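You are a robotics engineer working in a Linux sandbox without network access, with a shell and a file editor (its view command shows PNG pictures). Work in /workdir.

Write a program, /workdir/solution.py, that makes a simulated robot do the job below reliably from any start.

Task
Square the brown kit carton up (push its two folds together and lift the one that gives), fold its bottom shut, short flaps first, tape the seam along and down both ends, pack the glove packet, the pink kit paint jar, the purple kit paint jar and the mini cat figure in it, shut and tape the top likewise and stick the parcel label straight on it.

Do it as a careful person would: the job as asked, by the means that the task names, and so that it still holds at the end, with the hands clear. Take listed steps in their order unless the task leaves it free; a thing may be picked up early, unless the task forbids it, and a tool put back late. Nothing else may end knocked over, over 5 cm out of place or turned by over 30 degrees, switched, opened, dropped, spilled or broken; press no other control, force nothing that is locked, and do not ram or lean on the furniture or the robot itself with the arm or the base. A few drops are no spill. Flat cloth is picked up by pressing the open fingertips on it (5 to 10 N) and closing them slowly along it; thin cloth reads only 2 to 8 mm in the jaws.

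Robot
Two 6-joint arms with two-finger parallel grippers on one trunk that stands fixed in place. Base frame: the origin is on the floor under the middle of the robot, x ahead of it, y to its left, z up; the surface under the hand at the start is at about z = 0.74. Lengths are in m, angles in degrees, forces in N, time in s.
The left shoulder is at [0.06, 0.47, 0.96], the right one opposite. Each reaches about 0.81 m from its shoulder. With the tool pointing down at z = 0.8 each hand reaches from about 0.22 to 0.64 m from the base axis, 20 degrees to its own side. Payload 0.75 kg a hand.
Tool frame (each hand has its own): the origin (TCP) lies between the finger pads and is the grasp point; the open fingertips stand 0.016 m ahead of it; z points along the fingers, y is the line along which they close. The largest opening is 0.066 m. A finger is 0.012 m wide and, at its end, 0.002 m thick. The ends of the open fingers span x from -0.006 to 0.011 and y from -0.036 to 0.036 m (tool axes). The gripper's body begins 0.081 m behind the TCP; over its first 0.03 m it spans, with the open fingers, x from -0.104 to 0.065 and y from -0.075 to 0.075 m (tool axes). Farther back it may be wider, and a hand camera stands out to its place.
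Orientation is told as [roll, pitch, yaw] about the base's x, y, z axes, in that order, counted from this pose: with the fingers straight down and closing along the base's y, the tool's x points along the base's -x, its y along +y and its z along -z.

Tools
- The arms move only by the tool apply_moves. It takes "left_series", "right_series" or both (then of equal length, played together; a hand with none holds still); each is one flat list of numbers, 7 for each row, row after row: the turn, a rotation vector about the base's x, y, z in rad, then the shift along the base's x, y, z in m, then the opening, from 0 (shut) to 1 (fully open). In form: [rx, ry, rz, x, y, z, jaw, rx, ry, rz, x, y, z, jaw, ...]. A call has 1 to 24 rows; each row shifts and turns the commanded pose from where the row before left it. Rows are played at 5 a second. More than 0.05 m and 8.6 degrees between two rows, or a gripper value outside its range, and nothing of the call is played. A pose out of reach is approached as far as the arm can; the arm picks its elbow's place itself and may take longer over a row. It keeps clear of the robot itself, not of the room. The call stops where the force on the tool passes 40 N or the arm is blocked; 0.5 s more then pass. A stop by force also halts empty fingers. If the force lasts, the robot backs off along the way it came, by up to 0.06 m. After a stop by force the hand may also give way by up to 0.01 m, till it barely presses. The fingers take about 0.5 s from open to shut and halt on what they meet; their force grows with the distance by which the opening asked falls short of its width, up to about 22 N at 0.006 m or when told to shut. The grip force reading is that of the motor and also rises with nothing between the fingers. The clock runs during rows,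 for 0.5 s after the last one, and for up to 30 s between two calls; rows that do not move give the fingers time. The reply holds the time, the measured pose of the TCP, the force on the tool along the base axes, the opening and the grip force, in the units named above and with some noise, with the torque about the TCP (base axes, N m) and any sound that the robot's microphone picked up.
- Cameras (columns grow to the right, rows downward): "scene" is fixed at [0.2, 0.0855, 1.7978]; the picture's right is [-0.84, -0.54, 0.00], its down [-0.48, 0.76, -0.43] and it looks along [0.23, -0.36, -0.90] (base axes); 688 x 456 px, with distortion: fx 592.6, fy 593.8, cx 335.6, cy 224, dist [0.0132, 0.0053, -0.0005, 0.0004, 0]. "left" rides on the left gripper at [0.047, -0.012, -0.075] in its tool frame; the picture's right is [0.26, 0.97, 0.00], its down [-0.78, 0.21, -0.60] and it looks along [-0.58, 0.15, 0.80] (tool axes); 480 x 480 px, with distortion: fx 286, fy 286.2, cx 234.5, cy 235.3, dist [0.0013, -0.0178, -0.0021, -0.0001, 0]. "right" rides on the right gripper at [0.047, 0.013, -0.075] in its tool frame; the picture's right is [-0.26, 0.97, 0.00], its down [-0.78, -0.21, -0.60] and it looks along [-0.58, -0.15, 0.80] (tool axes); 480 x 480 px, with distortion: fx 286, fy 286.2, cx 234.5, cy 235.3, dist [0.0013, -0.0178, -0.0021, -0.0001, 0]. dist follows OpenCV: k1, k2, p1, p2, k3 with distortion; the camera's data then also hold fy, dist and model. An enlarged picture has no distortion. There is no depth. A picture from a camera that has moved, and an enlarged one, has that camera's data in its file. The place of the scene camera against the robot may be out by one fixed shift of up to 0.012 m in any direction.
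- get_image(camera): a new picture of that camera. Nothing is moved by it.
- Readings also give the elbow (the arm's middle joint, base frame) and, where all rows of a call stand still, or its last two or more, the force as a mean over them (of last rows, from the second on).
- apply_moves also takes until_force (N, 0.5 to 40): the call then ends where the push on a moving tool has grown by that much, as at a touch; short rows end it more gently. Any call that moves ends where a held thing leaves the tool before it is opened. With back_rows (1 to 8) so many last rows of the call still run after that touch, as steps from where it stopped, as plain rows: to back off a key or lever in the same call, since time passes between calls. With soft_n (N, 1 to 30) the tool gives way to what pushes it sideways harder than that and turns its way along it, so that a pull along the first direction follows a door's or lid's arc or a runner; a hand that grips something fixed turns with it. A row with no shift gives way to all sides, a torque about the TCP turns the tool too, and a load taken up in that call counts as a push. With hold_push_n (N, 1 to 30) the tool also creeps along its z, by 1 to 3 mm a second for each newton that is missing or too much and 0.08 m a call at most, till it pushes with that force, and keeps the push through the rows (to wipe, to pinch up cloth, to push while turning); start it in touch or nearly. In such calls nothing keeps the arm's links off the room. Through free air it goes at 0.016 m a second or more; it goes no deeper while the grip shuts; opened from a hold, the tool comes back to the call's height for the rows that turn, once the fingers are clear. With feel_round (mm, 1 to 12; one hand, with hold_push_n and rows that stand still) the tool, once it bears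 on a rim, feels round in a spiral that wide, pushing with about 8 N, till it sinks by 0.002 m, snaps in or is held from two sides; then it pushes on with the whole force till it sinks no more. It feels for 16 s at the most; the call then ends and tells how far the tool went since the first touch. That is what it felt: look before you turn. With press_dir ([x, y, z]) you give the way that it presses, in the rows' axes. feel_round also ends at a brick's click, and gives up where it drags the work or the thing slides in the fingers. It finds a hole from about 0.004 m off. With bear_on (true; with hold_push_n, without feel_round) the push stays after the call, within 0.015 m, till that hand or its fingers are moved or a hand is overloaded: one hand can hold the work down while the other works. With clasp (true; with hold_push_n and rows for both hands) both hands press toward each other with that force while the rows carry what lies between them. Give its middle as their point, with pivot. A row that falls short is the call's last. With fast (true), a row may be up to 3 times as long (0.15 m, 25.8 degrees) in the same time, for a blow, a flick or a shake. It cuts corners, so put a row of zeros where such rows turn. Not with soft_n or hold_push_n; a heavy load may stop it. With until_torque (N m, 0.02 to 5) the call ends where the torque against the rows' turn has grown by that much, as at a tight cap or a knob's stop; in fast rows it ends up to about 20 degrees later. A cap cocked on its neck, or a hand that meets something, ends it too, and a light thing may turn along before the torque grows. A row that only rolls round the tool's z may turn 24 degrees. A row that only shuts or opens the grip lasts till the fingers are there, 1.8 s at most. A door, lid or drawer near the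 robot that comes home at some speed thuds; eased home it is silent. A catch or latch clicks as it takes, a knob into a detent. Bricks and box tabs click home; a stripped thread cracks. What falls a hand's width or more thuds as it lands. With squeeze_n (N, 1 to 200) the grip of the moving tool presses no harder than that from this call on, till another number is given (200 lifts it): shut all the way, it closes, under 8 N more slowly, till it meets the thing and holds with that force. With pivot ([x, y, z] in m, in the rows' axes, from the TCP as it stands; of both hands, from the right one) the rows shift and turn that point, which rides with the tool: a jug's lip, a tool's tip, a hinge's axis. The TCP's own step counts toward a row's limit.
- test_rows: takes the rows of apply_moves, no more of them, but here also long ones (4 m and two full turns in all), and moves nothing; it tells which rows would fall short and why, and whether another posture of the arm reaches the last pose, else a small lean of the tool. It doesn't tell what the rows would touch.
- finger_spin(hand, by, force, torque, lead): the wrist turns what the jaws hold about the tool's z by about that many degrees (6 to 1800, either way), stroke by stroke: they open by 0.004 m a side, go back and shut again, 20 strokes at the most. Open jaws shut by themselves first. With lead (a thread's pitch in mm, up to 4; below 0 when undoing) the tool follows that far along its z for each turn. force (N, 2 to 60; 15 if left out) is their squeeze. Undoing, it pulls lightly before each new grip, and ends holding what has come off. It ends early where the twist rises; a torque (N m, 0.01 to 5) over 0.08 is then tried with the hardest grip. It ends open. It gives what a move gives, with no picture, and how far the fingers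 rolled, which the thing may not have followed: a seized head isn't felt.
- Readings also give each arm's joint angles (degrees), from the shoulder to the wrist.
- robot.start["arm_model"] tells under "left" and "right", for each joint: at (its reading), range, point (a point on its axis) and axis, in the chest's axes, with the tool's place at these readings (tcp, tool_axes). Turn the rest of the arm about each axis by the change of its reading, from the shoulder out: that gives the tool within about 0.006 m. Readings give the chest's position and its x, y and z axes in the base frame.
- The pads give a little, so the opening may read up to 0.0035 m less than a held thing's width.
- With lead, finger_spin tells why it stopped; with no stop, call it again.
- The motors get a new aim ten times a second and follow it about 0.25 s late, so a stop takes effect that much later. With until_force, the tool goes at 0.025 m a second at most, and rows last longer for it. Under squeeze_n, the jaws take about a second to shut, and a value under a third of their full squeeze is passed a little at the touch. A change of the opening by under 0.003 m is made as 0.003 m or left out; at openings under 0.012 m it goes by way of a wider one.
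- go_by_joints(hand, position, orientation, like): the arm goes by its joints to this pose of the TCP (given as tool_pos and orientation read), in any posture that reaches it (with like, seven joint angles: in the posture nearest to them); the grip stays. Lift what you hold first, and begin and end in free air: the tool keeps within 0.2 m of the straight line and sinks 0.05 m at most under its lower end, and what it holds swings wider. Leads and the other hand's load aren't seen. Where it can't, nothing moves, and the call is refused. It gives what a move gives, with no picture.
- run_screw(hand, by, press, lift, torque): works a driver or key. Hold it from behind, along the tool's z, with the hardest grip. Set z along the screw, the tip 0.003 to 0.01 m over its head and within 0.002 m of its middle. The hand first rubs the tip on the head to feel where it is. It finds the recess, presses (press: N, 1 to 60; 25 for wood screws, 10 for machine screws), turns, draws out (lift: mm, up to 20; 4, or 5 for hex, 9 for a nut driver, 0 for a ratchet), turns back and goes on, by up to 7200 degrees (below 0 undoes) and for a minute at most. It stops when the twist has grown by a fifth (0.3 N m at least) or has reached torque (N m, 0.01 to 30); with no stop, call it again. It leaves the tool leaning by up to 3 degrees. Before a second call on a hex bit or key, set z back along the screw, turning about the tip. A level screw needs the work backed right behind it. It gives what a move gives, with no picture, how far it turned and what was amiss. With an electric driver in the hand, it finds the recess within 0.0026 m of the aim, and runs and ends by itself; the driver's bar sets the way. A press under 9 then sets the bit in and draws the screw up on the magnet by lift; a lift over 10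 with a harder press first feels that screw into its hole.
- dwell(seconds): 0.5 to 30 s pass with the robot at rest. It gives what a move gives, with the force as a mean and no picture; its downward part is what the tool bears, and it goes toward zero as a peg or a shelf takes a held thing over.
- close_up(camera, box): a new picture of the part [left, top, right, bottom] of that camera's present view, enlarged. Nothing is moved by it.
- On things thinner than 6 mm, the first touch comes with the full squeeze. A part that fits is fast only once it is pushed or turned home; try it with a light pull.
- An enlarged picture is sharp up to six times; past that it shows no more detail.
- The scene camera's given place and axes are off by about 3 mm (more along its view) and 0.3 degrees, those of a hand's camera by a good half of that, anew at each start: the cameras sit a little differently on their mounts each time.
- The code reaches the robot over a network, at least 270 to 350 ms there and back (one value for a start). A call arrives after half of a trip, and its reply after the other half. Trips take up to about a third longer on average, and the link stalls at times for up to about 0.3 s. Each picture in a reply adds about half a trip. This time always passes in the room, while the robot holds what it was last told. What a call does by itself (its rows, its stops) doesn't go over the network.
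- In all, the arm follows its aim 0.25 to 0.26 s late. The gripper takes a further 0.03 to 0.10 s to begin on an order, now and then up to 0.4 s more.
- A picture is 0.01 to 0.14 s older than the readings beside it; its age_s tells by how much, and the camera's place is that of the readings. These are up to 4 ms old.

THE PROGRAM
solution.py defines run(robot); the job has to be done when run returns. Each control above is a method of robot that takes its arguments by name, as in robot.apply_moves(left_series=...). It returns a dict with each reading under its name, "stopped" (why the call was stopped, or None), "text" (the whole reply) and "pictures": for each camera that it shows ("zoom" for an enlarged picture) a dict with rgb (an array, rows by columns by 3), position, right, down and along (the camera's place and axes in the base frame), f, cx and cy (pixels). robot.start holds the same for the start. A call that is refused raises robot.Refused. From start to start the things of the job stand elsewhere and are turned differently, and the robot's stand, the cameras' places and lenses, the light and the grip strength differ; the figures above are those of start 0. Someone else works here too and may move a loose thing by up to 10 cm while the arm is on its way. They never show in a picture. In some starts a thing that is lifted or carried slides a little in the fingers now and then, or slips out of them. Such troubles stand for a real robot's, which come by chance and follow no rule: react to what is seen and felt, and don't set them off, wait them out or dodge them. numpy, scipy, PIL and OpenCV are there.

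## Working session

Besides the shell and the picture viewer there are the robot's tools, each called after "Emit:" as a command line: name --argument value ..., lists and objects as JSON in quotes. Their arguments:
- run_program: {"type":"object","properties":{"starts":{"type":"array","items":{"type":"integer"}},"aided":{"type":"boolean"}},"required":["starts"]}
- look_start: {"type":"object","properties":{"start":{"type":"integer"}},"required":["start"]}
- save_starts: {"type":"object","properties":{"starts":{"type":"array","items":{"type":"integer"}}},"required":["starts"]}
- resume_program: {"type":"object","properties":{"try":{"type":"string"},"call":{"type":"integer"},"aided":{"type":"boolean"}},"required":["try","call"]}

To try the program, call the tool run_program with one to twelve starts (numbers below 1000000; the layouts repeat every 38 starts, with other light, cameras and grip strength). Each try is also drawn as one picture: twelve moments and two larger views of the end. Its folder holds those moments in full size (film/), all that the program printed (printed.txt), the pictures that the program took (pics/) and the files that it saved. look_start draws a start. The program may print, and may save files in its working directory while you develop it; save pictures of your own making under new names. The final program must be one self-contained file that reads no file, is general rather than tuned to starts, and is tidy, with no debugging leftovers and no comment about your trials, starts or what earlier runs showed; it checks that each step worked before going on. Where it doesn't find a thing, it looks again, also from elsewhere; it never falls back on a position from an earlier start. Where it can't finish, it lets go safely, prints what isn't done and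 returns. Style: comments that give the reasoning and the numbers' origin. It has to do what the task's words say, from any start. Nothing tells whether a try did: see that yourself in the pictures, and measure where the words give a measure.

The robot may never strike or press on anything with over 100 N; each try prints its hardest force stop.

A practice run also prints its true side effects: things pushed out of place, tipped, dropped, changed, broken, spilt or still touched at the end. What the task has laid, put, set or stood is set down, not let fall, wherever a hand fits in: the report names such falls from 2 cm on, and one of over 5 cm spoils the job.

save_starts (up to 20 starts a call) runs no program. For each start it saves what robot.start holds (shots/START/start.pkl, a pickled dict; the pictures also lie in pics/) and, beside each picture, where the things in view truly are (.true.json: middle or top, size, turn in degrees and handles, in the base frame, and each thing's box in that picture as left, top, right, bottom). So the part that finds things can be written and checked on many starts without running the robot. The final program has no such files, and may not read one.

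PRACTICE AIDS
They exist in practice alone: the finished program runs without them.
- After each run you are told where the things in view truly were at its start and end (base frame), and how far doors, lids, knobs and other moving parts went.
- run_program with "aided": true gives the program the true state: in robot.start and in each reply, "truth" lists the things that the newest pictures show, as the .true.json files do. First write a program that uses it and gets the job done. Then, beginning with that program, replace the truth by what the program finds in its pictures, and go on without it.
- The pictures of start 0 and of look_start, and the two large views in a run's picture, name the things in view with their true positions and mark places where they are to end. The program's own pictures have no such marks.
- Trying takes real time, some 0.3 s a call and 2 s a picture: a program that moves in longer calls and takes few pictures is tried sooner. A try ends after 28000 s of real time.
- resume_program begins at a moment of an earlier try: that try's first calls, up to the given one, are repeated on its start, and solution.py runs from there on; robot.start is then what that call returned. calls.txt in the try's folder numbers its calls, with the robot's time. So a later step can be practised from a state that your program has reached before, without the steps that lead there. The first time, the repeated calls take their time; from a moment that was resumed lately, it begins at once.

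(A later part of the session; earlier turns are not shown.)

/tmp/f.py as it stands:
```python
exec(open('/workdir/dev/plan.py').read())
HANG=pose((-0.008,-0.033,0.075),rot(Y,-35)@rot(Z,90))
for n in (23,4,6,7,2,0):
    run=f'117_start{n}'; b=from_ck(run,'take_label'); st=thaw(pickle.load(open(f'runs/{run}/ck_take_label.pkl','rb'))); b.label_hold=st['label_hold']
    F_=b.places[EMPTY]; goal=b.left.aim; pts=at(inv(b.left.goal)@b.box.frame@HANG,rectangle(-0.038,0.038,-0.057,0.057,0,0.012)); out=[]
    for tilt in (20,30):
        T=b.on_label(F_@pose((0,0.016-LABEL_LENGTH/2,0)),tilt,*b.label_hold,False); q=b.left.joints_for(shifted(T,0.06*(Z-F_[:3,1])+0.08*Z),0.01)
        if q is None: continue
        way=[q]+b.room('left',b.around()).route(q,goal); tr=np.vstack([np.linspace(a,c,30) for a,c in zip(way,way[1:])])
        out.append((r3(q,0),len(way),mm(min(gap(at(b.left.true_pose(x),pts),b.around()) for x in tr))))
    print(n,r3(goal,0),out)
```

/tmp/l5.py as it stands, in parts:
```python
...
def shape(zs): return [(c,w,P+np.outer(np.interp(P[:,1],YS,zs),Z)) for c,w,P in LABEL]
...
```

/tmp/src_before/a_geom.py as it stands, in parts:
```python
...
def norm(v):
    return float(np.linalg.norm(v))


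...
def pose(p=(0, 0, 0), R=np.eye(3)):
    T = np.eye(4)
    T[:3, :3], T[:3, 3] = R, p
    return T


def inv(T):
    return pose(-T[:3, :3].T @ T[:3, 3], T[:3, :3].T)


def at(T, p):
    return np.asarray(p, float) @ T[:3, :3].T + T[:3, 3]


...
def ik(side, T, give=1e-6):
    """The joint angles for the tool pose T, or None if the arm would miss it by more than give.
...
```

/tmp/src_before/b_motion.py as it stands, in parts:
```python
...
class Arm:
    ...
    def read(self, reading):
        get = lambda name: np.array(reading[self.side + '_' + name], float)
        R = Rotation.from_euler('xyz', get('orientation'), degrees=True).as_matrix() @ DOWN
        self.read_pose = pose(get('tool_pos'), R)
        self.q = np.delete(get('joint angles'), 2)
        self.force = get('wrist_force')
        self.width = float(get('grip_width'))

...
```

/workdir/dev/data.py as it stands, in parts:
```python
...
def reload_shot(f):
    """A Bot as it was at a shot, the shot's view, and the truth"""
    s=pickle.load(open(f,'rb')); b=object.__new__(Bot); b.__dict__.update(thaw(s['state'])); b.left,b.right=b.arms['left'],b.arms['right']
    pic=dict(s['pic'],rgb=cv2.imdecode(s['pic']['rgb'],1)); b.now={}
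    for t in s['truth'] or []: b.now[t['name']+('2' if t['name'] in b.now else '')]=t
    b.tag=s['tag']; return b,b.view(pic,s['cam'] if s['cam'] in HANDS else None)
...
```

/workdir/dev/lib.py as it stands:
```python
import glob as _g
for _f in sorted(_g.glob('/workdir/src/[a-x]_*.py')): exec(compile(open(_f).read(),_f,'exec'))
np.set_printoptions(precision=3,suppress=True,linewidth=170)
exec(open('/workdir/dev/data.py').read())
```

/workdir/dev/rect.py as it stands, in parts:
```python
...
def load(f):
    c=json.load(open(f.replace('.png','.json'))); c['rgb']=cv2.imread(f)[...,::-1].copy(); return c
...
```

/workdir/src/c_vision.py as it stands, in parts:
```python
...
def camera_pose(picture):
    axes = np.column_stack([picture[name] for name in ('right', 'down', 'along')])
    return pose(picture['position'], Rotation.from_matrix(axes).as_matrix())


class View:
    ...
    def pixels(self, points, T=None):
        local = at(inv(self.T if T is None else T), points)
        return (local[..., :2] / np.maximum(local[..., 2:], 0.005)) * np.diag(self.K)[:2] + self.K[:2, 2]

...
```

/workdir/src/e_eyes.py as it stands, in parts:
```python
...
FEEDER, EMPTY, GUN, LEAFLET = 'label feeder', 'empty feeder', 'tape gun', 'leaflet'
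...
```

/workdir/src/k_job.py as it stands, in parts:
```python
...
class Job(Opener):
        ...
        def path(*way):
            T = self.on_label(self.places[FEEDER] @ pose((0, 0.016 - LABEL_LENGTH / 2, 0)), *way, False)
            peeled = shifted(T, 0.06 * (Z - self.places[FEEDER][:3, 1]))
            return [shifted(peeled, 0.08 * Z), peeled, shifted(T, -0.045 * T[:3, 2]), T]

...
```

```bash
cd /workdir && for f in h1 h2 h3 g1; do echo "--- $f"; cat exp/$f.py; done; sed -n '230,290p' src/c_vision.py; cat dev/data.py; grep -n "def insist" -A32 src/*.py | cut -d- -f3- ; grep -n "def put_back" -A16 src/*.py | cut -d- -f3-;  grep -n "def make_room" -A26 src/*.py | cut -d- -f3-; grep -n "def park_gun" -A14 src/*.py | cut -d- -f3-
```

```text
--- h1
class B2(Bot):
    drop=None; watch=False
    def call(s,name,**k):
        if s.drop and name=='apply_moves' and s.drop[0]+'_series' in k and 'travel' in s.where():
            side,share=s.drop; r=np.reshape(k[side+'_series'],(-1,7)); i=int(share*len(r)); r[i:,6]=np.minimum(r[i:,6]*0+(s.arms[side].width+0.012)/0.066,1); s.arms[side].jaw=r[-1,6]
            k[side+'_series']=[float(x) for x in r.ravel()]; s.drop=None; s.dropped=(i,len(r))
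        r=Bot.call(s,name,**k)
        if s.watch and name=='apply_moves':
            t=s.now.get('mini cat figure'); t and s.right.tcp[1,3]>-0.3 and log(s.n,s.where()[-30:],'R',mm(s.right.tcp[:3,3]),r3(s.right.tcp[:3,2],2),f'w{s.right.width*1e3:.0f}',mm(at(s.gauge,V(*t['centre']))),t['yaw'],t['tilt'])
        return r
    def rest(s,name,near):
        s.go_home(*HANDS); s.call('get_image',camera='scene')
        key={PACKET:'glove packet',CAT:'mini cat figure',GUN:'red tape gun'}.get(name,'jar')
        L=[t for k,t in s.now.items() if key in k and 'centre' in t and (key!='jar' or norm(at(s.gauge,V(*t['centre']))[:2]-s.places[PINK if name==PURPLE else PURPLE][:2,3])>0.015)]
        if not L: log(s.n,'DROP',name,s.dropped,'unseen'); return None
        t=L[0]; c=at(s.gauge,V(*t['centre'])); log(s.n,'DROP',name,s.dropped,mm(c),t['yaw'],t['tilt'],'handles' in t and t['handles'] and mm(V(*t['handles'][0])-t['centre']))
        s.places[name]=standing(*c[:2],near,0)
        if t['tilt']>10: s.look_closer(name,c); return None
        return s.true_place(name)
def run(robot):
    b=B2(robot,STATES); b.steps('survey'); rng=np.random.default_rng(int(abs(robot.start['left_tool_pos'][0])*1e5))
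    if b.plan_room()[0]>0.18:
        b.watch=True; b.steps('make_room'); return
    for name in (PINK,PACKET,PURPLE):
        try:
            for k in range(2):
                z=TABLE+SIZES[name][2]/2
                spots=[pose((rng.uniform(0.3,0.5),rng.uniform(-0.05,0.3),z)) for _ in range(40)]
                spots=[K for K in spots if norm((K-b.places[name])[:2,3])>0.14 and gap(K[:3,3][None],b.things([name]))>0.05][:3]
                plan=b.plan_carry('left',name,spots,False)
                if not plan or not b.pick('left',name,plan[0]): break
                b.drop='left',rng.uniform(0.1,0.8); b.travel('left',shifted(plan[1],rng.uniform(0.06,0.15)*Z),b.around()); b.left.load=np.zeros((0,3)); b.shift('left',0.03*Z)
                K=b.rest(name,z)
                if K is None: break
                b.places[name]=K
        except Trouble as e: log('trouble',e); b.left.load=np.zeros((0,3)); b.places.setdefault(name,pose((0.4,0.5,0.76)))
    flat=b.box; box=Box(standing(0.36,-0.115,UPRIGHT,125)); box.flaps.update(dict.fromkeys(SIDES,90)); home=b.places[GUN]
    try:
        for k in range(5):
            b.box=flat; b.take_gun(); b.box=box; first=b.gun_on(END,-0.052,135,0.025); last=shifted(b.gun_on(SEAM,0.1,UPRIGHT_GUN),0.045*Z)
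            if k%3==2:
                b.drop='right',rng.uniform(0.2,0.9); b.travel('right',first,b.around())
            else:
                b.travel('right',first,b.around()); b.travel('right',last,b.around())
                b.drop='right',rng.uniform(0.15,0.8); b.travel('right',shifted(home@b.hold,0.07*Z),b.around())
            b.right.load=np.zeros((0,3)); b.gun_home=None; b.box=flat; b.shift('right',0.03*Z)
            K=b.rest(GUN,0.769)
            if K is None: break
            b.places[GUN]=K
    except Trouble as e: log('trouble',e)
--- h2
class B2(Bot):
    def tr_(s,key):
        t=s.now.get(key); return t and (mm(at(s.gauge,V(*t['centre']))),t['yaw'],t['tilt'])
    def find_again(s,name):
        TOPCLASS.find_again(s,name); K=s.places[name]
        log(s.n,'AGAIN',name,mm((K@MIDDLES.get(name,np.eye(4)))[:3,3]),round(heading(K[:3,0])),r3(K[2,:3],1),'true',s.tr_({GUN:'red tape gun',CAT:'mini cat figure'}.get(name,'')))
    def tip_gun(s): log(s.n,'tip'); TOPCLASS.tip_gun(s)
def run(robot):
    b=B2(robot,STATES); b.steps('survey'); rng=np.random.default_rng(int(abs(robot.start['left_tool_pos'][0])*1e5))
    try:
        b.clear_table([])
        for k in range(2):
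            spots=[pose((rng.uniform(0.3,0.55),rng.uniform(-0.05,0.3),TABLE+0.0385)) for _ in range(60)]
            spots=[K for K in spots if gap(K[:3,3][None],b.things([CAT]))>0.09][:3]
            plan=b.plan_carry('left',CAT,spots,False)
            if not plan or not b.pick('left',CAT,plan[0]): break
            b.travel('left',shifted(plan[1],0.09*Z),b.around()); b.grip('left',0.05,rest=2); b.left.load=np.zeros((0,3)); b.places[CAT]=plan[2]; b.shift('left',0.03*Z); b.find_again(CAT)
            for n in range(5):
                if not toppled(b.places[CAT]): break
                h,pl=next(((h,pl) for h in HANDS for pl in [b.plan_parking(h,CAT)] if pl),(None,None))
                if not pl: log('no plan'); break
                r=b.carry(h,CAT,pl); b.go_home(h); log(b.n,'cat',h,'lying' if toppled(pl[2]) else 'up',r,b.tr_('mini cat figure'))
            if toppled(b.places[CAT]): break
    except Trouble as e: log('trouble',e); b.left.load=np.zeros((0,3)); b.places.setdefault(CAT,pose((0.4,0.5,0.76)))
    flat=b.box; box=Box(standing(0.36,-0.115,UPRIGHT,125)); box.flaps.update(dict.fromkeys(SIDES,90))
    try:
        for k in range(3):
            b.take_gun(); b.box=box; q0=b.right.joints_for(shifted(b.gun_on(SEAM,0.1,UPRIGHT_GUN),0.045*Z)); b.box=flat
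            q1=b.right.joints_for(shifted(b.gun_home@b.hold,0.07*Z),0.005); sh=rng.uniform(0.4,0.75); q=q0+(q1-q0)*sh
            for up in (0,0.03,0.06,0.09):
                T=shifted(b.right.true_pose(q),up*Z); qq=b.right.joints_for(T)
                if qq is not None and b.room('right',b.around()).clearance(qq)>0.015: break
            b.travel('right',T,b.around()); b.grip('right',0.05,rest=3); b.shift('right',0.04*Z); b.grip('right',0,rest=3); log(b.n,'DROP',round(sh,2),mm(T[:3,3]))
            with suppress(Trouble): b.check_gun()
            b.withdraw(); b.move_gun(b.gun_home); log(b.n,'BACK')
    except Trouble as e: log('trouble',e)
--- h3
class B2(Bot):
    def tr_(s,key):
        t=s.now.get(key); return t and (mm(at(s.gauge,V(*t['centre']))),t['yaw'],t['tilt'])
    def find_again(s,name):
        TOPCLASS.find_again(s,name); K=s.places[name]
        log(s.n,'AGAIN',name,mm((K@MIDDLES.get(name,np.eye(4)))[:3,3]),round(heading(K[:3,0])),r3(K[2,:3],1),'true',s.tr_({GUN:'red tape gun',CAT:'mini cat figure'}.get(name,'')))
    def tip_gun(s): log(s.n,'tip'); TOPCLASS.tip_gun(s)
    def move(s,*a,**k):
        r=Bot.move(s,*a,**k)
        if 'turn_gun_over' in s.where() and 'find_again' not in s.where() and s.right.width<0.03: s.call('get_image',camera='scene'); log(s.n,'  mv',r,mm(s.right.tcp[:3,3]),mm(s.right.lag),f'{s.right.width*1e3:.1f}',s.tr_('red tape gun'))
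        return r
def run(robot):
    b=B2(robot,STATES); b.steps('survey'); rng=np.random.default_rng(int(abs(robot.start['left_tool_pos'][0])*1e5))
    home=b.places[GUN]
    try:
        b.gun_home=home
        b.turn_gun_over(standing(0.47,-0.53,TABLE+0.027,rng.uniform(10,25))@pose(R=rot(X,180)))
        b.move_gun(home); log(b.n,'BACK')
    except Trouble as e: log('trouble',e,traceback.format_exc())
    for sign in rng.permutation([1,-1]):
      try:
        b.take_gun(); K=standing(0.52,-0.58,TABLE+0.1,15)@pose(R=rot(Y,22)@rot(X,90*sign))
        for up in (0,0.01,0.02,0.03,0.05):
            T=shifted(K@b.hold,up*Z); qq=b.right.joints_for(T)
            if qq is not None and b.room('right',b.around()).clearance(qq)>0.008: break
        b.travel('right',T,b.around()); b.grip('right',0.06,rest=3); b.shift('right',-0.06*T[:3,2]); b.grip('right',0,rest=3); log(b.n,'DROP',sign,up,mm(T[:3,3]))
        with suppress(Trouble): b.check_gun()
        b.withdraw(); b.move_gun(b.gun_home); log(b.n,'BACK')
      except Trouble as e: log('trouble',e,traceback.format_exc()[-600:])
--- g1
def run(robot):
    b=Bot(robot,STATES); b.steps('shut_bottom')
        if score.max() > best[0]:
            best = score.max(), pose(grid(height).reshape(-1, 3)[score.argmax()], rot(Z, yaw))
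    return best[1]


def draw_figure(balls, points, sight):
    """A white figure made of ellipsoids (middle, half axes), as seen along lines through these
    points: its brightness against the table under light from above, and where it is."""
    local, way = (points[..., None, :] - balls[:, 0]) / balls[:, 1], sight / balls[:, 1]
    a, b, c = (way ** 2).sum(1), (local * way).sum(-1), (local ** 2).sum(-1) - 1
    root = b * b - a * c
    near = np.where(root > 0, (np.sqrt(np.abs(root)) - b) / a, -9)
    first = near.argmax(-1)
    hit = points + near.max(-1)[..., None] * sight
    normal = (hit - balls[first, 0]) / balls[first, 1] ** 2
    low, high = (balls[:, 0] - balls[:, 1]).min(0), (balls[:, 0] + balls[:, 1]).max(0)
    ground = points + sight * ((low[2] - points[..., 2:]) / sight[2])
    shadow = np.exp(-((ground[..., :2] / np.maximum((high - low)[:2] / 2, 0.025)) ** 2).sum(-1))
    inside = near.max(-1) > -9
    light = 0.25 * normal[..., 2] / np.linalg.norm(normal, axis=-1) + 0.18 * hit[..., 2] / high[2] - 0.075  # fitted to close-ups
    return np.where(inside, light, -0.6 * shadow).astype(np.float32), inside


def detail(image, known):
    """The image's fine shading, from the known pixels alone."""
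    blur = lambda sigma: cv2.GaussianBlur(image * known, (0, 0), sigma) / (cv2.GaussianBlur(known, (0, 0), sigma) + 0.001)
    return (blur(0.7) - blur(2.5)) * known


def match_figure(views, balls, middle, yaws, span=0.016):
    """The pose near that middle at which a drawing of the figure correlates best with the views."""
    step, half = 0.00125, 40
    reach = half + int(span / step)
    x, y = np.mgrid[-reach:reach + 1, -reach:reach + 1] * step
    level = np.stack([x, y, 0 * x], -1)
    core = level[reach - half:reach + half + 1, reach - half:reach + half + 1]
    scores, weights = np.zeros((len(yaws), *np.subtract(x.shape, 2 * half))), []
    for view in views:
        sight = view.T[:3, 3] - middle
        light, free = view.look_up(view.light, middle + level)
        if unit(sight)[2] < 0.6 or free[reach - 24:reach + 25, reach - 24:reach + 25].mean() < 0.8:
            continue
        weight = min(view.K[0, 0] / norm(sight) / 1000, 1.5) ** 2
        weights.append(weight)
        light = detail(light, cv2.erode(np.float32(light > -0.9), np.ones((9, 9))))  # a black thing's edge would pass for its flank
        for k, yaw in enumerate(yaws):
            drawing, inside = draw_figure(balls, core @ rot(Z, yaw), unit(sight) @ rot(Z, yaw))
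            drawing = detail(drawing, np.ones_like(drawing))
            mask = cv2.dilate(inside.astype(np.float32), np.ones((3, 3)), iterations=4)
            add = lambda image, kernel: cv2.matchTemplate(image * free, kernel * mask, cv2.TM_CCORR)
            floor = 0.0003 * mask.sum()  # the pictures' grain
            fit = add(light, drawing) / np.sqrt((add(light ** 2, 1) + floor) * (add(1, drawing ** 2) + floor))
            scores[k] += weight * (0.2 * fit + 0.8 * ndimage.maximum_filter(fit, 3))  # the views disagree by a millimetre or two
    k, i, j = np.unravel_index(scores.argmax(), scores.shape)
    trust = min(1, (len(weights) + 1) / (min(len(views), 3) + 1))  # a smudge may pass for the figure from one side
    return trust * scores.max() / (sum(weights) + 0.15), pose(middle + level[i + half, j + half], rot(Z, yaws[k]))


import glob,json,os,time
def shots(run): return [pickle.load(open(f,'rb')) for f in sorted(glob.glob(f'/workdir/runs/{run}/shot_*.pkl'))]
def mont(ims,cols,w,out='/workdir/v/a.png'):
    ims=[cv2.resize(np.clip(i,0,255).astype(np.uint8),(w,int(i.shape[0]*w/i.shape[1])),interpolation=cv2.INTER_AREA) for i in ims]
    ims=[np.dstack([i]*3) if i.ndim==2 else i for i in ims]
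    rows=[ims[k:k+cols] for k in range(0,len(ims),cols)]; o=[]
    for r in rows:
        R_=np.zeros((max(i.shape[0] for i in r),cols*w,3),np.uint8)
        for k,i in enumerate(r): R_[:i.shape[0],k*w:(k+1)*w]=i
        o.append(R_)
    cv2.imwrite(out,np.vstack(o)[...,::-1])
def load(run):
    """Eyes with the views of a survey run, the truth, the shots"""
    start=int(run.split('start')[1]); st=pickle.load(open(f'/workdir/shots/{start}/start.pkl','rb')) if start<38 else None
    class R: pass
    R.start=st; b=Eyes(R); S=shots(run); T={}
    for s in S:
        for t in s['truth'] or []: T[t['name']+(str(t['centre']) if 'jar' in t['name'] else '')]=t
    def view(s):
        for h in HANDS: b.arms[h].q=s['q'][h]; b.arms[h].width=s['w'][h]
        v=b.view(s['pic'],s['cam'] if s['cam'] in HANDS else None); v.tag=s['tag']; return v
    return b,view,S,T
RUNS=[os.path.basename(d) for d in sorted(glob.glob('/workdir/runs/079_*'),key=lambda d:int(d.split('start')[1]))]
def calibrated(run):
    b,view,S,T=load(run); c=pickle.load(open(f'/workdir/runs/{run}/cal.pkl','rb'))
    for h in HANDS: b.arms[h].__dict__.update(c['arms'][h])
    b.__dict__.update(c['own']); F={}
    for k,t in T.items():
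        if 'centre' in t and 'yaw' in t: F[k]=c['gauge']@pose(t['centre'],rot(Z,t['yaw']))
    return b,[view(s) for s in S],F
def rect(v,K,z,half,n=160,im=None):
    a=np.linspace(-half,half,n); x,y=np.meshgrid(a,-a); P_=at(K,np.stack([x,y,0*x+z],-1)); c,w=v.look_up(v.rgb if im is None else im,P_)
    return c*(0.4+0.6*(w[...,None] if c.ndim==3 else w)),w.mean()
def reload_shot(f):
    """A Bot as it was at a shot, the shot's view, and the truth"""
    s=pickle.load(open(f,'rb')); b=object.__new__(Bot); b.__dict__.update(thaw(s['state'])); b.left,b.right=b.arms['left'],b.arms['right']
    pic=dict(s['pic'],rgb=cv2.imdecode(s['pic']['rgb'],1)); b.now={}
    for t in s['truth'] or []: b.now[t['name']+('2' if t['name'] in b.now else '')]=t
    b.tag=s['tag']; return b,b.view(pic,s['cam'] if s['cam'] in HANDS else None)
def dots(v,P_,c=(0,255,0),im=None,r=1):
    im=np.clip(v.rgb,0,255).astype(np.uint8).copy() if im is None else im
    for p in v.pixels(P_).reshape(-1,2): cv2.circle(im,tuple(int(x) for x in np.clip(np.round(p),-9,9999)),r,c,-1)
    return im
src/g_fold.py:15:    def insist(self, step, done, fault, tries=3, **swings):
        """Does a step until the carton is seen to be as wanted. If the step breaks off, the hands
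        let go, and it begins anew from what is then seen."""
        for _ in range(tries):
            if done():
                return
            try:
                step()
            except Trouble as trouble:
                self.report(f'Trying again, as {trouble}.')
                self.withdraw()
            self.find_box(**swings)
        if not done():
            raise Trouble(fault)

    def report(self, text):
        print(text)

    def withdraw(self):
        """Frees the empty hands from the carton, and puts the gun back."""
        for side, arm in self.arms.items():
            if not len(arm.load) and norm(arm.goal - self.homes[side]) > 0.001:
                self.let_go(side)

    def pinch(self, side, name, later=(), leans=(0, 12, -12, 24, -24, 34, -34, 44, -44), beside=None):
        """Takes a flap from above, in a way that allows the carton these later poses."""
        hinge = self.box.hinge(name, self.box.flaps[name])

        def path(lean, tilt, sign):
            T = hinge @ pose((0, BOARD / 2, PINCH), rot(X, -tilt)) @ fingers(0 * X, tan(lean) * X - Z, sign * Y)
            return [shifted(T, 0.05 * hinge[:3, 2]), T] + [K @ inv(self.box.frame) @ T for K in self.way_through(later)]

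        # The carton moves with the hand, so only the first two poses have to keep clear of it.
src/j_open.py:137:    def put_back(self):
        """What was moved aside has to end within 5 cm of its place. The feeder stops a little
        short, which leaves the carton room."""
        if self.feeder_was is not None:
            self.push_feeder(self.feeder_was @ pose(-0.012 * X), 0.028)
        if self.gun_was is not None or self.gun_home is not None:
            self.move_gun(self.gun_home if self.gun_was is None else self.gun_was)

    def bring_flat(self, goal):
        """One hand can only shift the flat carton. It is turned by both, at a place where the
        left one reaches it."""
        start, things = self.box.frame, self.things()
        unturned = shifted(start, at(goal, FLAT_MIDDLE) - at(start, FLAT_MIDDLE))

        def merit(turning):
            stations = [start, *turning, goal]
            points = np.vstack([at(between(A, B, k / 5), FLAT_POINTS) for A, B in zip(stations, stations[1:]) for k in range(1, 6)])
src/j_open.py:121:    def make_room(self):
        feeder, gun = self.plan_room()
        start = self.places[FEEDER]
        swept = start @ pose(-feeder / 2 * X) @ MIDDLES[FEEDER], np.add(SIZES[FEEDER], feeder * X)
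        self.clear_table([swept] if feeder else [])
        if feeder:
            self.feeder_was = start
            self.push_feeder(start @ pose(-feeder * X), 0.01)
        if gun:
            self.park_gun()

    def park_gun(self):
        if self.gun_was is None and self.places[GUN][1, 3] > -0.58:
            self.gun_was = self.places[GUN]
            self.move_gun(shifted(self.gun_was, -0.1 * Y))

    def put_back(self):
        """What was moved aside has to end within 5 cm of its place. The feeder stops a little
        short, which leaves the carton room."""
        if self.feeder_was is not None:
            self.push_feeder(self.feeder_was @ pose(-0.012 * X), 0.028)
        if self.gun_was is not None or self.gun_home is not None:
            self.move_gun(self.gun_home if self.gun_was is None else self.gun_was)

    def bring_flat(self, goal):
        """One hand can only shift the flat carton. It is turned by both, at a place where the
        left one reaches it."""
src/j_open.py:132:    def park_gun(self):
        if self.gun_was is None and self.places[GUN][1, 3] > -0.58:
            self.gun_was = self.places[GUN]
            self.move_gun(shifted(self.gun_was, -0.1 * Y))

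    def put_back(self):
        """What was moved aside has to end within 5 cm of its place. The feeder stops a little
        short, which leaves the carton room."""
        if self.feeder_was is not None:
            self.push_feeder(self.feeder_was @ pose(-0.012 * X), 0.028)
        if self.gun_was is not None or self.gun_home is not None:
            self.move_gun(self.gun_home if self.gun_was is None else self.gun_was)

    def bring_flat(self, goal):
        """One hand can only shift the flat carton. It is turned by both, at a place where the
```

```bash
cd /workdir && python3 - <<'EOF'
exec(open('dev/lib.py').read())
for s,p in ((270,738),(277,747),(269,780),(272,623),(273,982),(276,764),(271,661),(274,785),(275,722),(270,1050),(277,805)):
    d=f'runs/133_start{s}/pics/'
    j=json.load(open(d+f'{p}_left.json')); C=camera_pose(j)
    M=pose((0.047,-0.012,-0.075),np.column_stack([(0.26,0.97,0),(-0.78,0.21,-0.6),(-0.58,0.15,0.8)]))
    T=C@inv(M); print(s,p,T[:3,3],'z',T[:3,2],'y',T[:3,1],ik('left',pose(T[:3,3],Rotation.from_matrix(T[:3,:3]).as_matrix()),0.01))
EOF
grep -h "carry\|AGAIN cat" runs/1[2-3]*_start*/log.txt | head -40; ls runs/130_start*/ | head -30 | tr '\n' ' '
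```

```text
270 738 [0.517 0.381 0.878] z [ 0.133  0.023 -0.991] y [0.055 1.002 0.036] [12.3   23.138 93.832 -3.729 55.78  10.893]
277 747 [0.454 0.327 0.873] z [ 0.189  0.011 -0.982] y [-0.053  1.002  0.008] [ 22.336  14.782 108.717  -6.758  46.835  29.466]
269 780 [0.399 0.334 0.875] z [-0.022  0.009 -1.   ] y [0.053 1.002 0.014] [ 21.906  11.828 111.878  -0.262  57.619  18.997]
272 623 [0.444 0.181 0.876] z [-0.041  0.109 -0.993] y [-0.977  0.22   0.071] [ 38.37   34.194  75.201  -3.572  76.583 116.426]
273 982 [0.451 0.342 0.874] z [ 0.093 -0.001 -0.996] y [-0.024  1.003  0.002] [ 19.029  15.825 106.278  -2.342  52.798  21.671]
276 764 [0.499 0.339 0.877] z [ 0.159 -0.027 -0.987] y [ 0.002  1.004 -0.021] [17.282 20.915 97.781 -1.826 52.081 18.195]
271 661 [0.487 0.27  0.877] z [ 0.046  0.119 -0.992] y [-0.964  0.28  -0.005] [ 28.127  29.182  83.835  -7.893  68.276 104.911]
274 785 [0.395 0.238 0.871] z [-0.016 -0.103 -0.995] y [ 1.003 -0.023 -0.008] [ 31.993  16.821 105.303   6.728  55.499 -63.016]
275 722 [0.344 0.349 0.874] z [ 0.098 -0.037 -0.994] y [0.617 0.791 0.037] [ 23.44   -1.163 130.051  -0.609  44.948 -14.252]
270 1050 [0.318 0.38  0.878] z [ 0.131  0.046 -0.99 ] y [-0.222  0.979  0.022] [ 23.288  -7.651 136.879  -7.892  45.144  41.198]
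277 805 [0.419 0.237 0.872] z [ 0.144 -0.092 -0.985] y [0.668 0.748 0.033] [ 33.014  16.164 106.611  -0.279  47.245  -8.794]
42 !!  row 4 (left ): the held thing left the tool clear_table>carry>travel
117 AGAIN cat figure [335, 189, 756] -30 [0.0, -1.0, 0.0] true ([336, 192, 753], 153.0, 80)
182 AGAIN cat figure [388, 58, 778] 105 [0.0, 0.0, 1.0] true ([390, 60, 778], 107.0, 0)
106 AGAIN cat figure [255, 31, 756] 75 [0.0, -1.0, 0.0] true ([254, 32, 753], -110.0, 80)
121 AGAIN cat figure [256, 30, 756] 75 [0.0, -1.0, 0.0] true ([254, 32, 753], -110.0, 80)
121 carry left cat  False [508, 426, 756] lean 0
226 AGAIN cat figure [451, 35, 756] 120 [0.0, -1.0, 0.0] true ([444, 36, 753], 129.0, 86)
286 AGAIN cat figure [451, 35, 756] 120 [0.0, -1.0, 0.0] true ([444, 36, 753], 129.0, 86)
286 carry left cat  False [451, 35, 778] lean 35
300 !!  row 3 (left ): the held thing left the tool carry>pick>shift
314 AGAIN cat figure [429, 44, 756] -45 [0.0, -1.0, 0.0] true ([429, 45, 753], 137.0, 80)
314 carry left cat  False [451, 35, 778] lean 35
104 AGAIN cat figure [393, 241, 778] 150 [0.0, 0.0, 1.0] true ([394, 241, 778], -29.0, 0)
165 AGAIN cat figure [668, 271, 778] 180 [0.0, 0.0, 1.0] true None
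84 AGAIN cat figure [503, -6, 756] -135 [0.0, -1.0, 0.0] true ([505, -5, 753], 44.0, 86)
105 AGAIN cat figure [721, -58, 756] 60 [0.0, -1.0, 0.0] true ([403, 43, 778], 95.0, 0)
93 AGAIN cat figure [391, 71, 756] -150 [0.0, -1.0, 0.0] true ([390, 72, 754], -144.0, 87)
108 AGAIN cat figure [391, 70, 756] -150 [0.0, -1.0, 0.0] true ([390, 72, 754], -144.0, 87)
108 carry left cat  False [448, 426, 756] lean 0
200 AGAIN cat figure [672, -29, 778] 150 [0.0, 0.0, 1.0] true ([175, -144, 60], -102.0, 88)
173 AGAIN cat figure [355, 191, 756] -165 [0.0, -1.0, 0.0] true ([354, 191, 753], 9.0, 86)
250 AGAIN cat figure [355, 191, 756] -165 [0.0, -1.0, 0.0] true ([354, 191, 753], 9.0, 86)
250 carry left cat  False [355, 191, 778] lean 45
297 AGAIN cat figure [495, 312, 756] 0 [0.0, -1.0, 0.0] true ([494, 314, 754], -5.0, 87)
159 AGAIN cat figure [313, 128, 756] 90 [0.0, -1.0, 0.0] true ([312, 131, 754], 90.0, 87)
200 AGAIN cat figure [477, 192, 756] -75 [0.0, -1.0, 0.0] true ([479, 193, 753], 103.0, 86)
119 AGAIN cat figure [316, 343, 778] -135 [0.0, 0.0, 1.0] true ([315, 344, 778], 50.0, 0)
644 AGAIN cat figure [368, 378, 778] [-4, -1, -1]
644 carry left cat  False [326, -30, 781] lean 8
112 AGAIN cat figure [285, 21, 778] [2, -1, -1]
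112 carry left cat  False [532, 330, 778] lean 0
792 AGAIN cat figure [533, 327, 756] [2, -1, 7]
792 carry left cat  False [317, -28, 781] lean 8
808 !!  ['heard: thud'] fill>pack>carry>release>grip
809 !!  ['heard: thud'] fill>pack>carry>release>shift
887 AGAIN cat figure [507, 185, 778] ?
887 carry left cat  False [317, -28, 781] lean 8
974 AGAIN cat figure [460, 130, 778] ?
974 carry left cat  False [328, 330, 778] lean 0
1050 AGAIN cat figure [419, 111, 778] ?
runs/130_start220/: calls.txt ck_fill.pkl ck_flip.pkl ck_make_room.pkl ck_put_back.pkl ck_seal_bottom.pkl ck_seal_top.pkl ck_shut_bottom.pkl ck_shut_top.pkl ck_square_up.pkl ck_stick_label.pkl ck_survey.pkl ck_swivel.pkl ck_take_label.pkl cks.txt film film.png hand.txt log.txt moves.txt pics printed.txt rolls.txt shot_0003.pkl shot_0004.pkl shot_0005.pkl shot_0007.pkl shot_0009.pkl shot_0011.pkl 
```

```bash
cd /workdir && grep "AGAIN tape gun" runs/*/log.txt | sed 's/runs\///;s/\/log.txt//' | cut -c1-150 | tail -60; sed -n '1,94p' src/c_vision.py | grep -n "def nudge" -A6; grep -n "def nudge" -A5 src/*.py
```

```text
120_start20:397 AGAIN tape gun [580, -225, 787] -94 [0.3, -0.9, 0.0] true ([601, -229, 768], -70.0, 179)
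120_start20:412 AGAIN tape gun [579, -223, 787] -94 [0.3, -0.9, 0.0] true ([601, -229, 768], -70.0, 179)
120_start20:427 AGAIN tape gun [581, -225, 787] -93 [0.3, -0.9, 0.0] true ([601, -229, 768], -70.0, 179)
120_start21:130 AGAIN tape gun [426, -215, 769] 169 [0.0, 0.0, 1.0] true ([423, -219, 780], 166.0, 2)
120_start21:192 AGAIN tape gun [447, -337, 769] 115 [0.0, 0.0, 1.0] true ([441, -337, 781], 115.0, 1)
120_start21:244 AGAIN tape gun [452, -332, 769] 125 [0.0, 0.0, 1.0] true ([447, -333, 781], 124.0, 1)
120_start26:227 AGAIN tape gun [389, -138, 769] -159 [0.0, 0.0, 1.0] true ([387, -141, 778], -160.0, 2)
120_start5:342 AGAIN tape gun [507, -320, 769] 137 [0.0, 0.0, 1.0] true ([504, -320, 780], 136.0, 2)
120_start5:443 AGAIN tape gun [467, -260, 769] 163 [0.0, 0.0, 1.0] true ([464, -262, 782], 162.0, 0)
120_start7:249 AGAIN tape gun [525, -216, 769] 114 [0.0, 0.0, 1.0] true ([520, -221, 780], 109.0, 2)
120_start9:144 AGAIN tape gun [467, -340, 769] 113 [0.0, 0.0, 1.0] true ([464, -340, 780], 111.0, 2)
120_start9:189 AGAIN tape gun [447, -209, 769] 169 [0.0, 0.0, 1.0] true ([444, -210, 782], 169.0, 0)
121_start15:1009 AGAIN tape gun [583, -600, 769] [-1, 1, 2]
121_start37:1070 AGAIN tape gun [571, -429, 769] [0, 0, 2]
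122_start30:560 AGAIN tape gun [461, -433, 769] [-2, 0, 1]
122_start30:1051 AGAIN tape gun [458, -745, 769] ?
126_start14:146 AGAIN tape gun [382, -543, 786] -10 [0.1, 1.0, 0.0] true ([452, -525, 768], 13.0, 176)
126_start14:163 AGAIN tape gun [445, -519, 767] 14 [0.0, 0.0, -1.0] true ([452, -525, 768], 13.0, 176)
126_start14:187 AGAIN tape gun [445, -574, 769] -6 [0.0, 0.0, 1.0] true ([443, -576, 769], -8.0, 0)
126_start220:69 AGAIN tape gun [458, -542, 767] 15 [0.0, 0.0, -1.0] true None
126_start220:94 AGAIN tape gun [445, -572, 769] -6 [0.0, 0.0, 1.0] true None
126_start220:155 AGAIN tape gun [483, -603, 786] 37 [0.1, 1.0, 0.0] true None
126_start220:170 AGAIN tape gun [414, -458, 767] -10 [0.0, 0.0, -1.0] true None
126_start225:68 AGAIN tape gun [394, -532, 786] -6 [0.1, 1.0, 0.0] true ([439, -513, 767], 13.0, 175)
126_start225:85 AGAIN tape gun [426, -503, 767] 12 [0.0, 0.0, -1.0] true ([432, -501, 767], 11.0, 175)
126_start225:110 AGAIN tape gun [446, -572, 769] -5 [0.0, 0.0, 1.0] true ([444, -574, 769], -7.0, 0)
126_start225:165 AGAIN tape gun [475, -602, 786] 31 [0.1, 1.0, 0.0] true ([487, -589, 827], 27.0, 90)
126_start225:182 AGAIN tape gun [416, -438, 767] -16 [0.0, 0.0, -1.0] true ([427, -446, 767], -19.0, 176)
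126_start225:207 AGAIN tape gun [451, -573, 769] -5 [0.0, 0.0, 1.0] true ([450, -574, 769], -7.0, 0)
126_start26:79 AGAIN tape gun [443, -534, 767] 15 [0.0, 0.0, -1.0] true ([448, -531, 768], 16.0, 176)
126_start26:104 AGAIN tape gun [444, -569, 769] -5 [0.0, 0.0, 1.0] true ([443, -568, 769], -6.0, 0)
126_start26:162 AGAIN tape gun [450, -547, 769] 27 [0.0, 0.0, 1.0] true ([449, -547, 769], 26.0, 0)
126_start26:192 AGAIN tape gun [473, -599, 786] 26 [0.1, 1.0, 0.0] true ([385, -640, 789], 26.0, 90)
126_start26:207 AGAIN tape gun [395, -640, 787] 65 [0.3, -0.9, 0.0] true ([396, -633, 789], 67.0, 90)
126_start26:221 AGAIN tape gun [459, -676, 787] 42 [0.3, -0.9, 0.0] true ([451, -662, 789], 51.0, 90)
126_start26:238 AGAIN tape gun [523, -739, 787] 40 [0.3, -0.9, 0.0] true None
126_start26:250 AGAIN tape gun [672, -822, 769] -179 [0.0, 0.0, 1.0] true None
126_start4:67 AGAIN tape gun [396, -533, 786] -7 [0.1, 1.0, 0.0] true ([447, -512, 767], 14.0, 176)
126_start4:84 AGAIN tape gun [434, -507, 767] 10 [0.0, 0.0, -1.0] true ([441, -504, 767], 12.0, 176)
126_start4:109 AGAIN tape gun [445, -573, 769] -6 [0.0, 0.0, 1.0] true ([445, -573, 769], -7.0, 0)
126_start4:162 AGAIN tape gun [394, -610, 787] 17 [0.3, -0.9, 0.0] true ([378, -619, 789], 16.0, 90)
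126_start4:177 AGAIN tape gun [386, -667, 787] -3 [0.3, -0.9, 0.0] true ([387, -662, 789], -2.0, 90)
126_start4:192 AGAIN tape gun [378, -726, 787] -19 [0.3, -0.9, 0.0] true ([379, -722, 789], -19.0, 90)
126_start4:207 AGAIN tape gun [356, -777, 787] -34 [0.3, -0.9, 0.0] true ([358, -774, 789], -35.0, 90)
126_start4:222 AGAIN tape gun [332, -815, 787] -48 [0.3, -0.9, 0.0] true None
126_start4:237 AGAIN tape gun [274, -815, 786] -58 [0.1, 1.0, 0.0] true None
126_start4:252 AGAIN tape gun [296, -818, 786] -60 [0.1, 1.0, 0.0] true None
126_start4:266 AGAIN tape gun [363, -808, 787] -52 [0.3, -0.9, 0.0] true None
126_start4:280 AGAIN tape gun [307, -813, 786] -58 [0.1, 1.0, 0.0] true None
126_start4:295 AGAIN tape gun [372, -799, 786] -57 [0.1, 1.0, 0.0] true None
126_start4:310 AGAIN tape gun [429, -766, 787] -41 [0.3, -0.9, 0.0] true None
126_start4:326 AGAIN tape gun [394, -807, 787] -47 [0.3, -0.9, 0.0] true None
126_start4:340 AGAIN tape gun [337, -810, 787] -63 [0.3, -0.9, 0.0] true None
126_start4:422 AGAIN tape gun [257, -783, 769] -98 [0.0, 0.0, 1.0] true None
126_start4:511 AGAIN tape gun [274, -779, 769] -66 [0.0, 0.0, 1.0] true None
126_start7:147 AGAIN tape gun [449, -531, 767] 20 [0.0, 0.0, -1.0] true ([453, -534, 770], 19.0, 174)
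126_start7:172 AGAIN tape gun [444, -573, 769] -6 [0.0, 0.0, 1.0] true ([441, -573, 769], -7.0, 0)
129_start246:1005 AGAIN tape gun [524, -503, 769] [0, 0, 2]
130_start262:550 AGAIN tape gun [547, -656, 769] [-1, -1, 1]
130_start268:809 AGAIN tape gun [540, -554, 769] [-2, 0, 2]
4:def nudge(p, about=np.zeros(3)):
5-    """A small correction: a shift p[:3] in mm and a turn p[3:] in degrees about a point."""
6-    R = spin(p[3:])
7-    return pose(p[:3] / 1000 + about - R @ about, R)
8-
9-
10-def camera_pose(picture):
src/c_vision.py:4:def nudge(p, about=np.zeros(3)):
src/c_vision.py-5-    """A small correction: a shift p[:3] in mm and a turn p[3:] in degrees about a point."""
src/c_vision.py-6-    R = spin(p[3:])
src/c_vision.py-7-    return pose(p[:3] / 1000 + about - R @ about, R)
src/c_vision.py-8-
src/c_vision.py-9-
```

```bash
cd /workdir && cat > dev/gunsets.py <<'EOF'
exec(open('/workdir/dev/lib.py').read())
def sets(pattern):
    for d in sorted(sum((glob.glob(f'/workdir/runs/{p}_start*') for p in pattern),[])):
        if not os.path.exists(d+'/log.txt') or 'AGAIN tape gun' not in open(d+'/log.txt').read(): continue
        groups=[]
        for f in sorted(glob.glob(d+'/shot_*.pkl')):
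            s=pickle.load(open(f,'rb'))
            if 'look_closer' in s['tag']:
                if s['cam']=='scene': groups.append([])
                if groups: groups[-1].append((f,s))
        for g in groups:
            T=[t for f,s in g for t in s['truth'] or [] if t['name']=='red tape gun']
            st=g[0][1]['state']
            if not T or GUN not in st['places']: continue
            yield d,[f for f,s in g],T[-1]
if __name__=='__main__':
    out=[]
    for d,fs,t in sets(sys.argv[1:]):
        b,v=reload_shot(fs[0]); near=b.places[GUN][:3,3]; c=at(b.gauge,V(*t['centre']))
        px=v.pixels(c); inside=0<px[0]<v.rgb.shape[1] and 0<px[1]<v.rgb.shape[0]
        if inside and norm((near-c)[:2])<0.22: out.append((d,fs,t)); print(os.path.basename(d),os.path.basename(fs[0]),len(fs),mm(c),t['yaw'],t['tilt'],mm(V(*t['handles'][0])-t['centre']))
    pickle.dump(out,open('/workdir/v/gunsets.pkl','wb'))
EOF
OMP_NUM_THREADS=1 python3 dev/gunsets.py 120 126 122 129 130
```

```text
120_start12 shot_0202.pkl 5 [590, -289, 773] 92.0 6 [22, -92, -3]
120_start12 shot_0254.pkl 5 [528, -260, 781] 118.0 1 [59, -74, -1]
120_start18 shot_0355.pkl 5 [489, -278, 782] 78.0 0 [-3, -95, 0]
120_start2 shot_0184.pkl 5 [385, -86, 778] -154.0 2 [77, 56, 0]
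120_start20 shot_0103.pkl 3 [601, -229, 768] -70.0 179 [-15, 93, -1]
120_start20 shot_0120.pkl 5 [601, -229, 768] -70.0 179 [-15, 93, -1]
120_start20 shot_0137.pkl 5 [601, -229, 768] -70.0 179 [-15, 93, -1]
120_start20 shot_0153.pkl 5 [601, -229, 768] -70.0 179 [-15, 93, -1]
120_start20 shot_0167.pkl 5 [601, -229, 768] -70.0 179 [-15, 93, -1]
120_start20 shot_0184.pkl 5 [601, -229, 768] -70.0 179 [-15, 93, -1]
120_start20 shot_0199.pkl 5 [601, -229, 768] -70.0 179 [-15, 93, -1]
120_start20 shot_0214.pkl 5 [601, -229, 768] -70.0 179 [-15, 93, -1]
120_start20 shot_0229.pkl 5 [601, -229, 768] -70.0 179 [-15, 93, -1]
120_start20 shot_0244.pkl 5 [601, -229, 768] -70.0 179 [-15, 93, -1]
120_start20 shot_0259.pkl 5 [601, -229, 768] -70.0 179 [-15, 93, -1]
120_start20 shot_0274.pkl 5 [601, -229, 768] -70.0 179 [-15, 93, -1]
120_start20 shot_0290.pkl 5 [601, -229, 768] -70.0 179 [-15, 93, -1]
120_start20 shot_0307.pkl 5 [601, -229, 768] -70.0 179 [-15, 93, -1]
120_start20 shot_0325.pkl 5 [601, -229, 768] -70.0 179 [-15, 93, -1]
120_start20 shot_0341.pkl 5 [601, -229, 768] -70.0 179 [-15, 93, -1]
120_start20 shot_0357.pkl 5 [601, -229, 768] -70.0 179 [-15, 93, -1]
120_start20 shot_0373.pkl 5 [601, -229, 768] -70.0 179 [-15, 93, -1]
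120_start20 shot_0388.pkl 5 [601, -229, 768] -70.0 179 [-15, 93, -1]
120_start20 shot_0403.pkl 5 [601, -229, 768] -70.0 179 [-15, 93, -1]
120_start20 shot_0418.pkl 5 [601, -229, 768] -70.0 179 [-15, 93, -1]
120_start21 shot_0121.pkl 5 [423, -219, 780] 166.0 2 [94, -5, 3]
120_start21 shot_0183.pkl 5 [441, -337, 781] 115.0 1 [55, -77, 0]
120_start21 shot_0235.pkl 5 [447, -333, 781] 124.0 1 [66, -69, 0]
120_start26 shot_0218.pkl 5 [387, -141, 778] -160.0 2 [82, 48, -1]
120_start5 shot_0333.pkl 5 [504, -320, 780] 136.0 2 [79, -52, -3]
120_start5 shot_0434.pkl 5 [464, -262, 782] 162.0 0 [94, -12, 0]
120_start7 shot_0240.pkl 5 [520, -221, 780] 109.0 2 [46, -83, 3]
120_start9 shot_0135.pkl 5 [464, -340, 780] 111.0 2 [50, -81, -2]
120_start9 shot_0180.pkl 5 [444, -210, 782] 169.0 0 [95, -1, 0]
122_start30 shot_0551.pkl 5 [483, -464, 769] 110.0 0 [48, -82, 0]
122_start30 shot_1042.pkl 5 [457, -783, 769] 73.0 0 [-10, -94, 0]
126_start14 shot_0137.pkl 5 [452, -525, 768] 13.0 176 [-95, -4, -6]
126_start14 shot_0154.pkl 5 [452, -525, 768] 13.0 176 [-95, -4, -6]
126_start220 shot_0060.pkl 5 [454, -533, 775] 23.0 174 [-92, -20, -10]
126_start220 shot_0085.pkl 5 [441, -575, 769] -7.0 0 [-94, -6, 0]
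126_start220 shot_0146.pkl 5 [489, -590, 827] 32.0 90 [-42, -26, 81]
126_start220 shot_0161.pkl 5 [421, -465, 769] -10.0 180 [-89, 33, 1]
126_start225 shot_0059.pkl 5 [439, -513, 768] 13.0 174 [-94, -5, -7]
126_start225 shot_0076.pkl 5 [432, -502, 767] 11.0 174 [-95, -1, -6]
126_start225 shot_0101.pkl 5 [444, -574, 769] -7.0 0 [-94, -6, 0]
126_start225 shot_0156.pkl 5 [487, -589, 827] 27.0 90 [-44, -22, 81]
126_start225 shot_0173.pkl 5 [427, -447, 767] -18.0 176 [-83, 46, -6]
126_start225 shot_0198.pkl 5 [450, -574, 769] -7.0 0 [-95, -7, 0]
126_start26 shot_0070.pkl 5 [448, -531, 768] 16.0 176 [-94, -9, -7]
126_start26 shot_0095.pkl 5 [443, -568, 769] -6.0 0 [-95, -8, 0]
126_start26 shot_0153.pkl 5 [449, -547, 769] 26.0 0 [-77, -56, 0]
126_start26 shot_0183.pkl 5 [385, -640, 789] 26.0 90 [-84, -42, -17]
126_start26 shot_0198.pkl 5 [396, -633, 789] 67.0 90 [-37, -86, -17]
126_start26 shot_0212.pkl 5 [451, -662, 789] 51.0 90 [-59, -73, -17]
126_start26 shot_0229.pkl 5 [512, -726, 789] 50.0 90 [-60, -72, -17]
126_start26 shot_0245.pkl 3 [608, -856, 769] 23.0 0 [-79, -52, 0]
126_start4 shot_0058.pkl 5 [448, -514, 767] 14.0 176 [-95, -5, -6]
126_start4 shot_0075.pkl 5 [441, -504, 767] 12.0 176 [-95, -3, -6]
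126_start4 shot_0100.pkl 5 [445, -573, 769] -7.0 0 [-95, -6, 0]
126_start4 shot_0153.pkl 5 [378, -619, 789] 16.0 90 [-90, -25, -17]
126_start4 shot_0168.pkl 5 [387, -662, 789] -2.0 90 [-93, 4, -17]
126_start4 shot_0183.pkl 5 [379, -722, 789] -19.0 90 [-88, 31, -17]
126_start4 shot_0198.pkl 5 [358, -774, 789] -35.0 90 [-77, 54, -17]
126_start4 shot_0213.pkl 5 [324, -819, 789] -52.0 90 [-58, 73, -17]
126_start4 shot_0228.pkl 5 [286, -851, 789] -64.0 90 [-41, 84, -17]
126_start4 shot_0243.pkl 5 [305, -842, 789] -63.0 90 [-42, 83, -17]
126_start4 shot_0257.pkl 5 [360, -811, 789] -52.0 90 [-57, 74, -17]
126_start4 shot_0271.pkl 5 [315, -842, 789] -65.0 90 [-40, 85, -17]
126_start4 shot_0286.pkl 5 [375, -803, 789] -58.0 90 [-49, 79, -17]
126_start4 shot_0301.pkl 5 [425, -768, 789] -40.0 90 [-71, 61, -17]
126_start4 shot_0317.pkl 5 [387, -807, 789] -53.0 90 [-56, 74, -17]
126_start4 shot_0331.pkl 5 [348, -840, 789] -66.0 90 [-38, 85, -17]
126_start4 shot_0345.pkl 5 [304, -865, 789] -65.0 90 [-39, 85, -17]
126_start4 shot_0393.pkl 5 [304, -865, 789] -65.0 90 [-39, 85, -17]
126_start4 shot_0403.pkl 5 [304, -865, 789] -65.0 90 [-39, 85, -17]
126_start4 shot_0413.pkl 5 [304, -865, 789] -65.0 90 [-39, 85, -17]
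126_start4 shot_0434.pkl 5 [304, -865, 789] -65.0 90 [-39, 85, -17]
126_start4 shot_0482.pkl 5 [304, -865, 789] -65.0 90 [-39, 85, -17]
126_start4 shot_0492.pkl 5 [304, -865, 789] -65.0 90 [-39, 85, -17]
126_start4 shot_0502.pkl 5 [304, -865, 789] -65.0 90 [-39, 85, -17]
126_start7 shot_0138.pkl 5 [453, -534, 770] 19.0 174 [-94, -13, -2]
126_start7 shot_0163.pkl 5 [441, -573, 769] -7.0 0 [-95, -5, 0]
129_start246 shot_0996.pkl 5 [499, -530, 769] 33.0 0 [-68, -66, 0]
130_start262 shot_0543.pkl 4 [513, -640, 769] -37.0 0 [-84, 43, 0]
130_start268 shot_0800.pkl 5 [517, -582, 769] 34.0 0 [-68, -67, 0]
```

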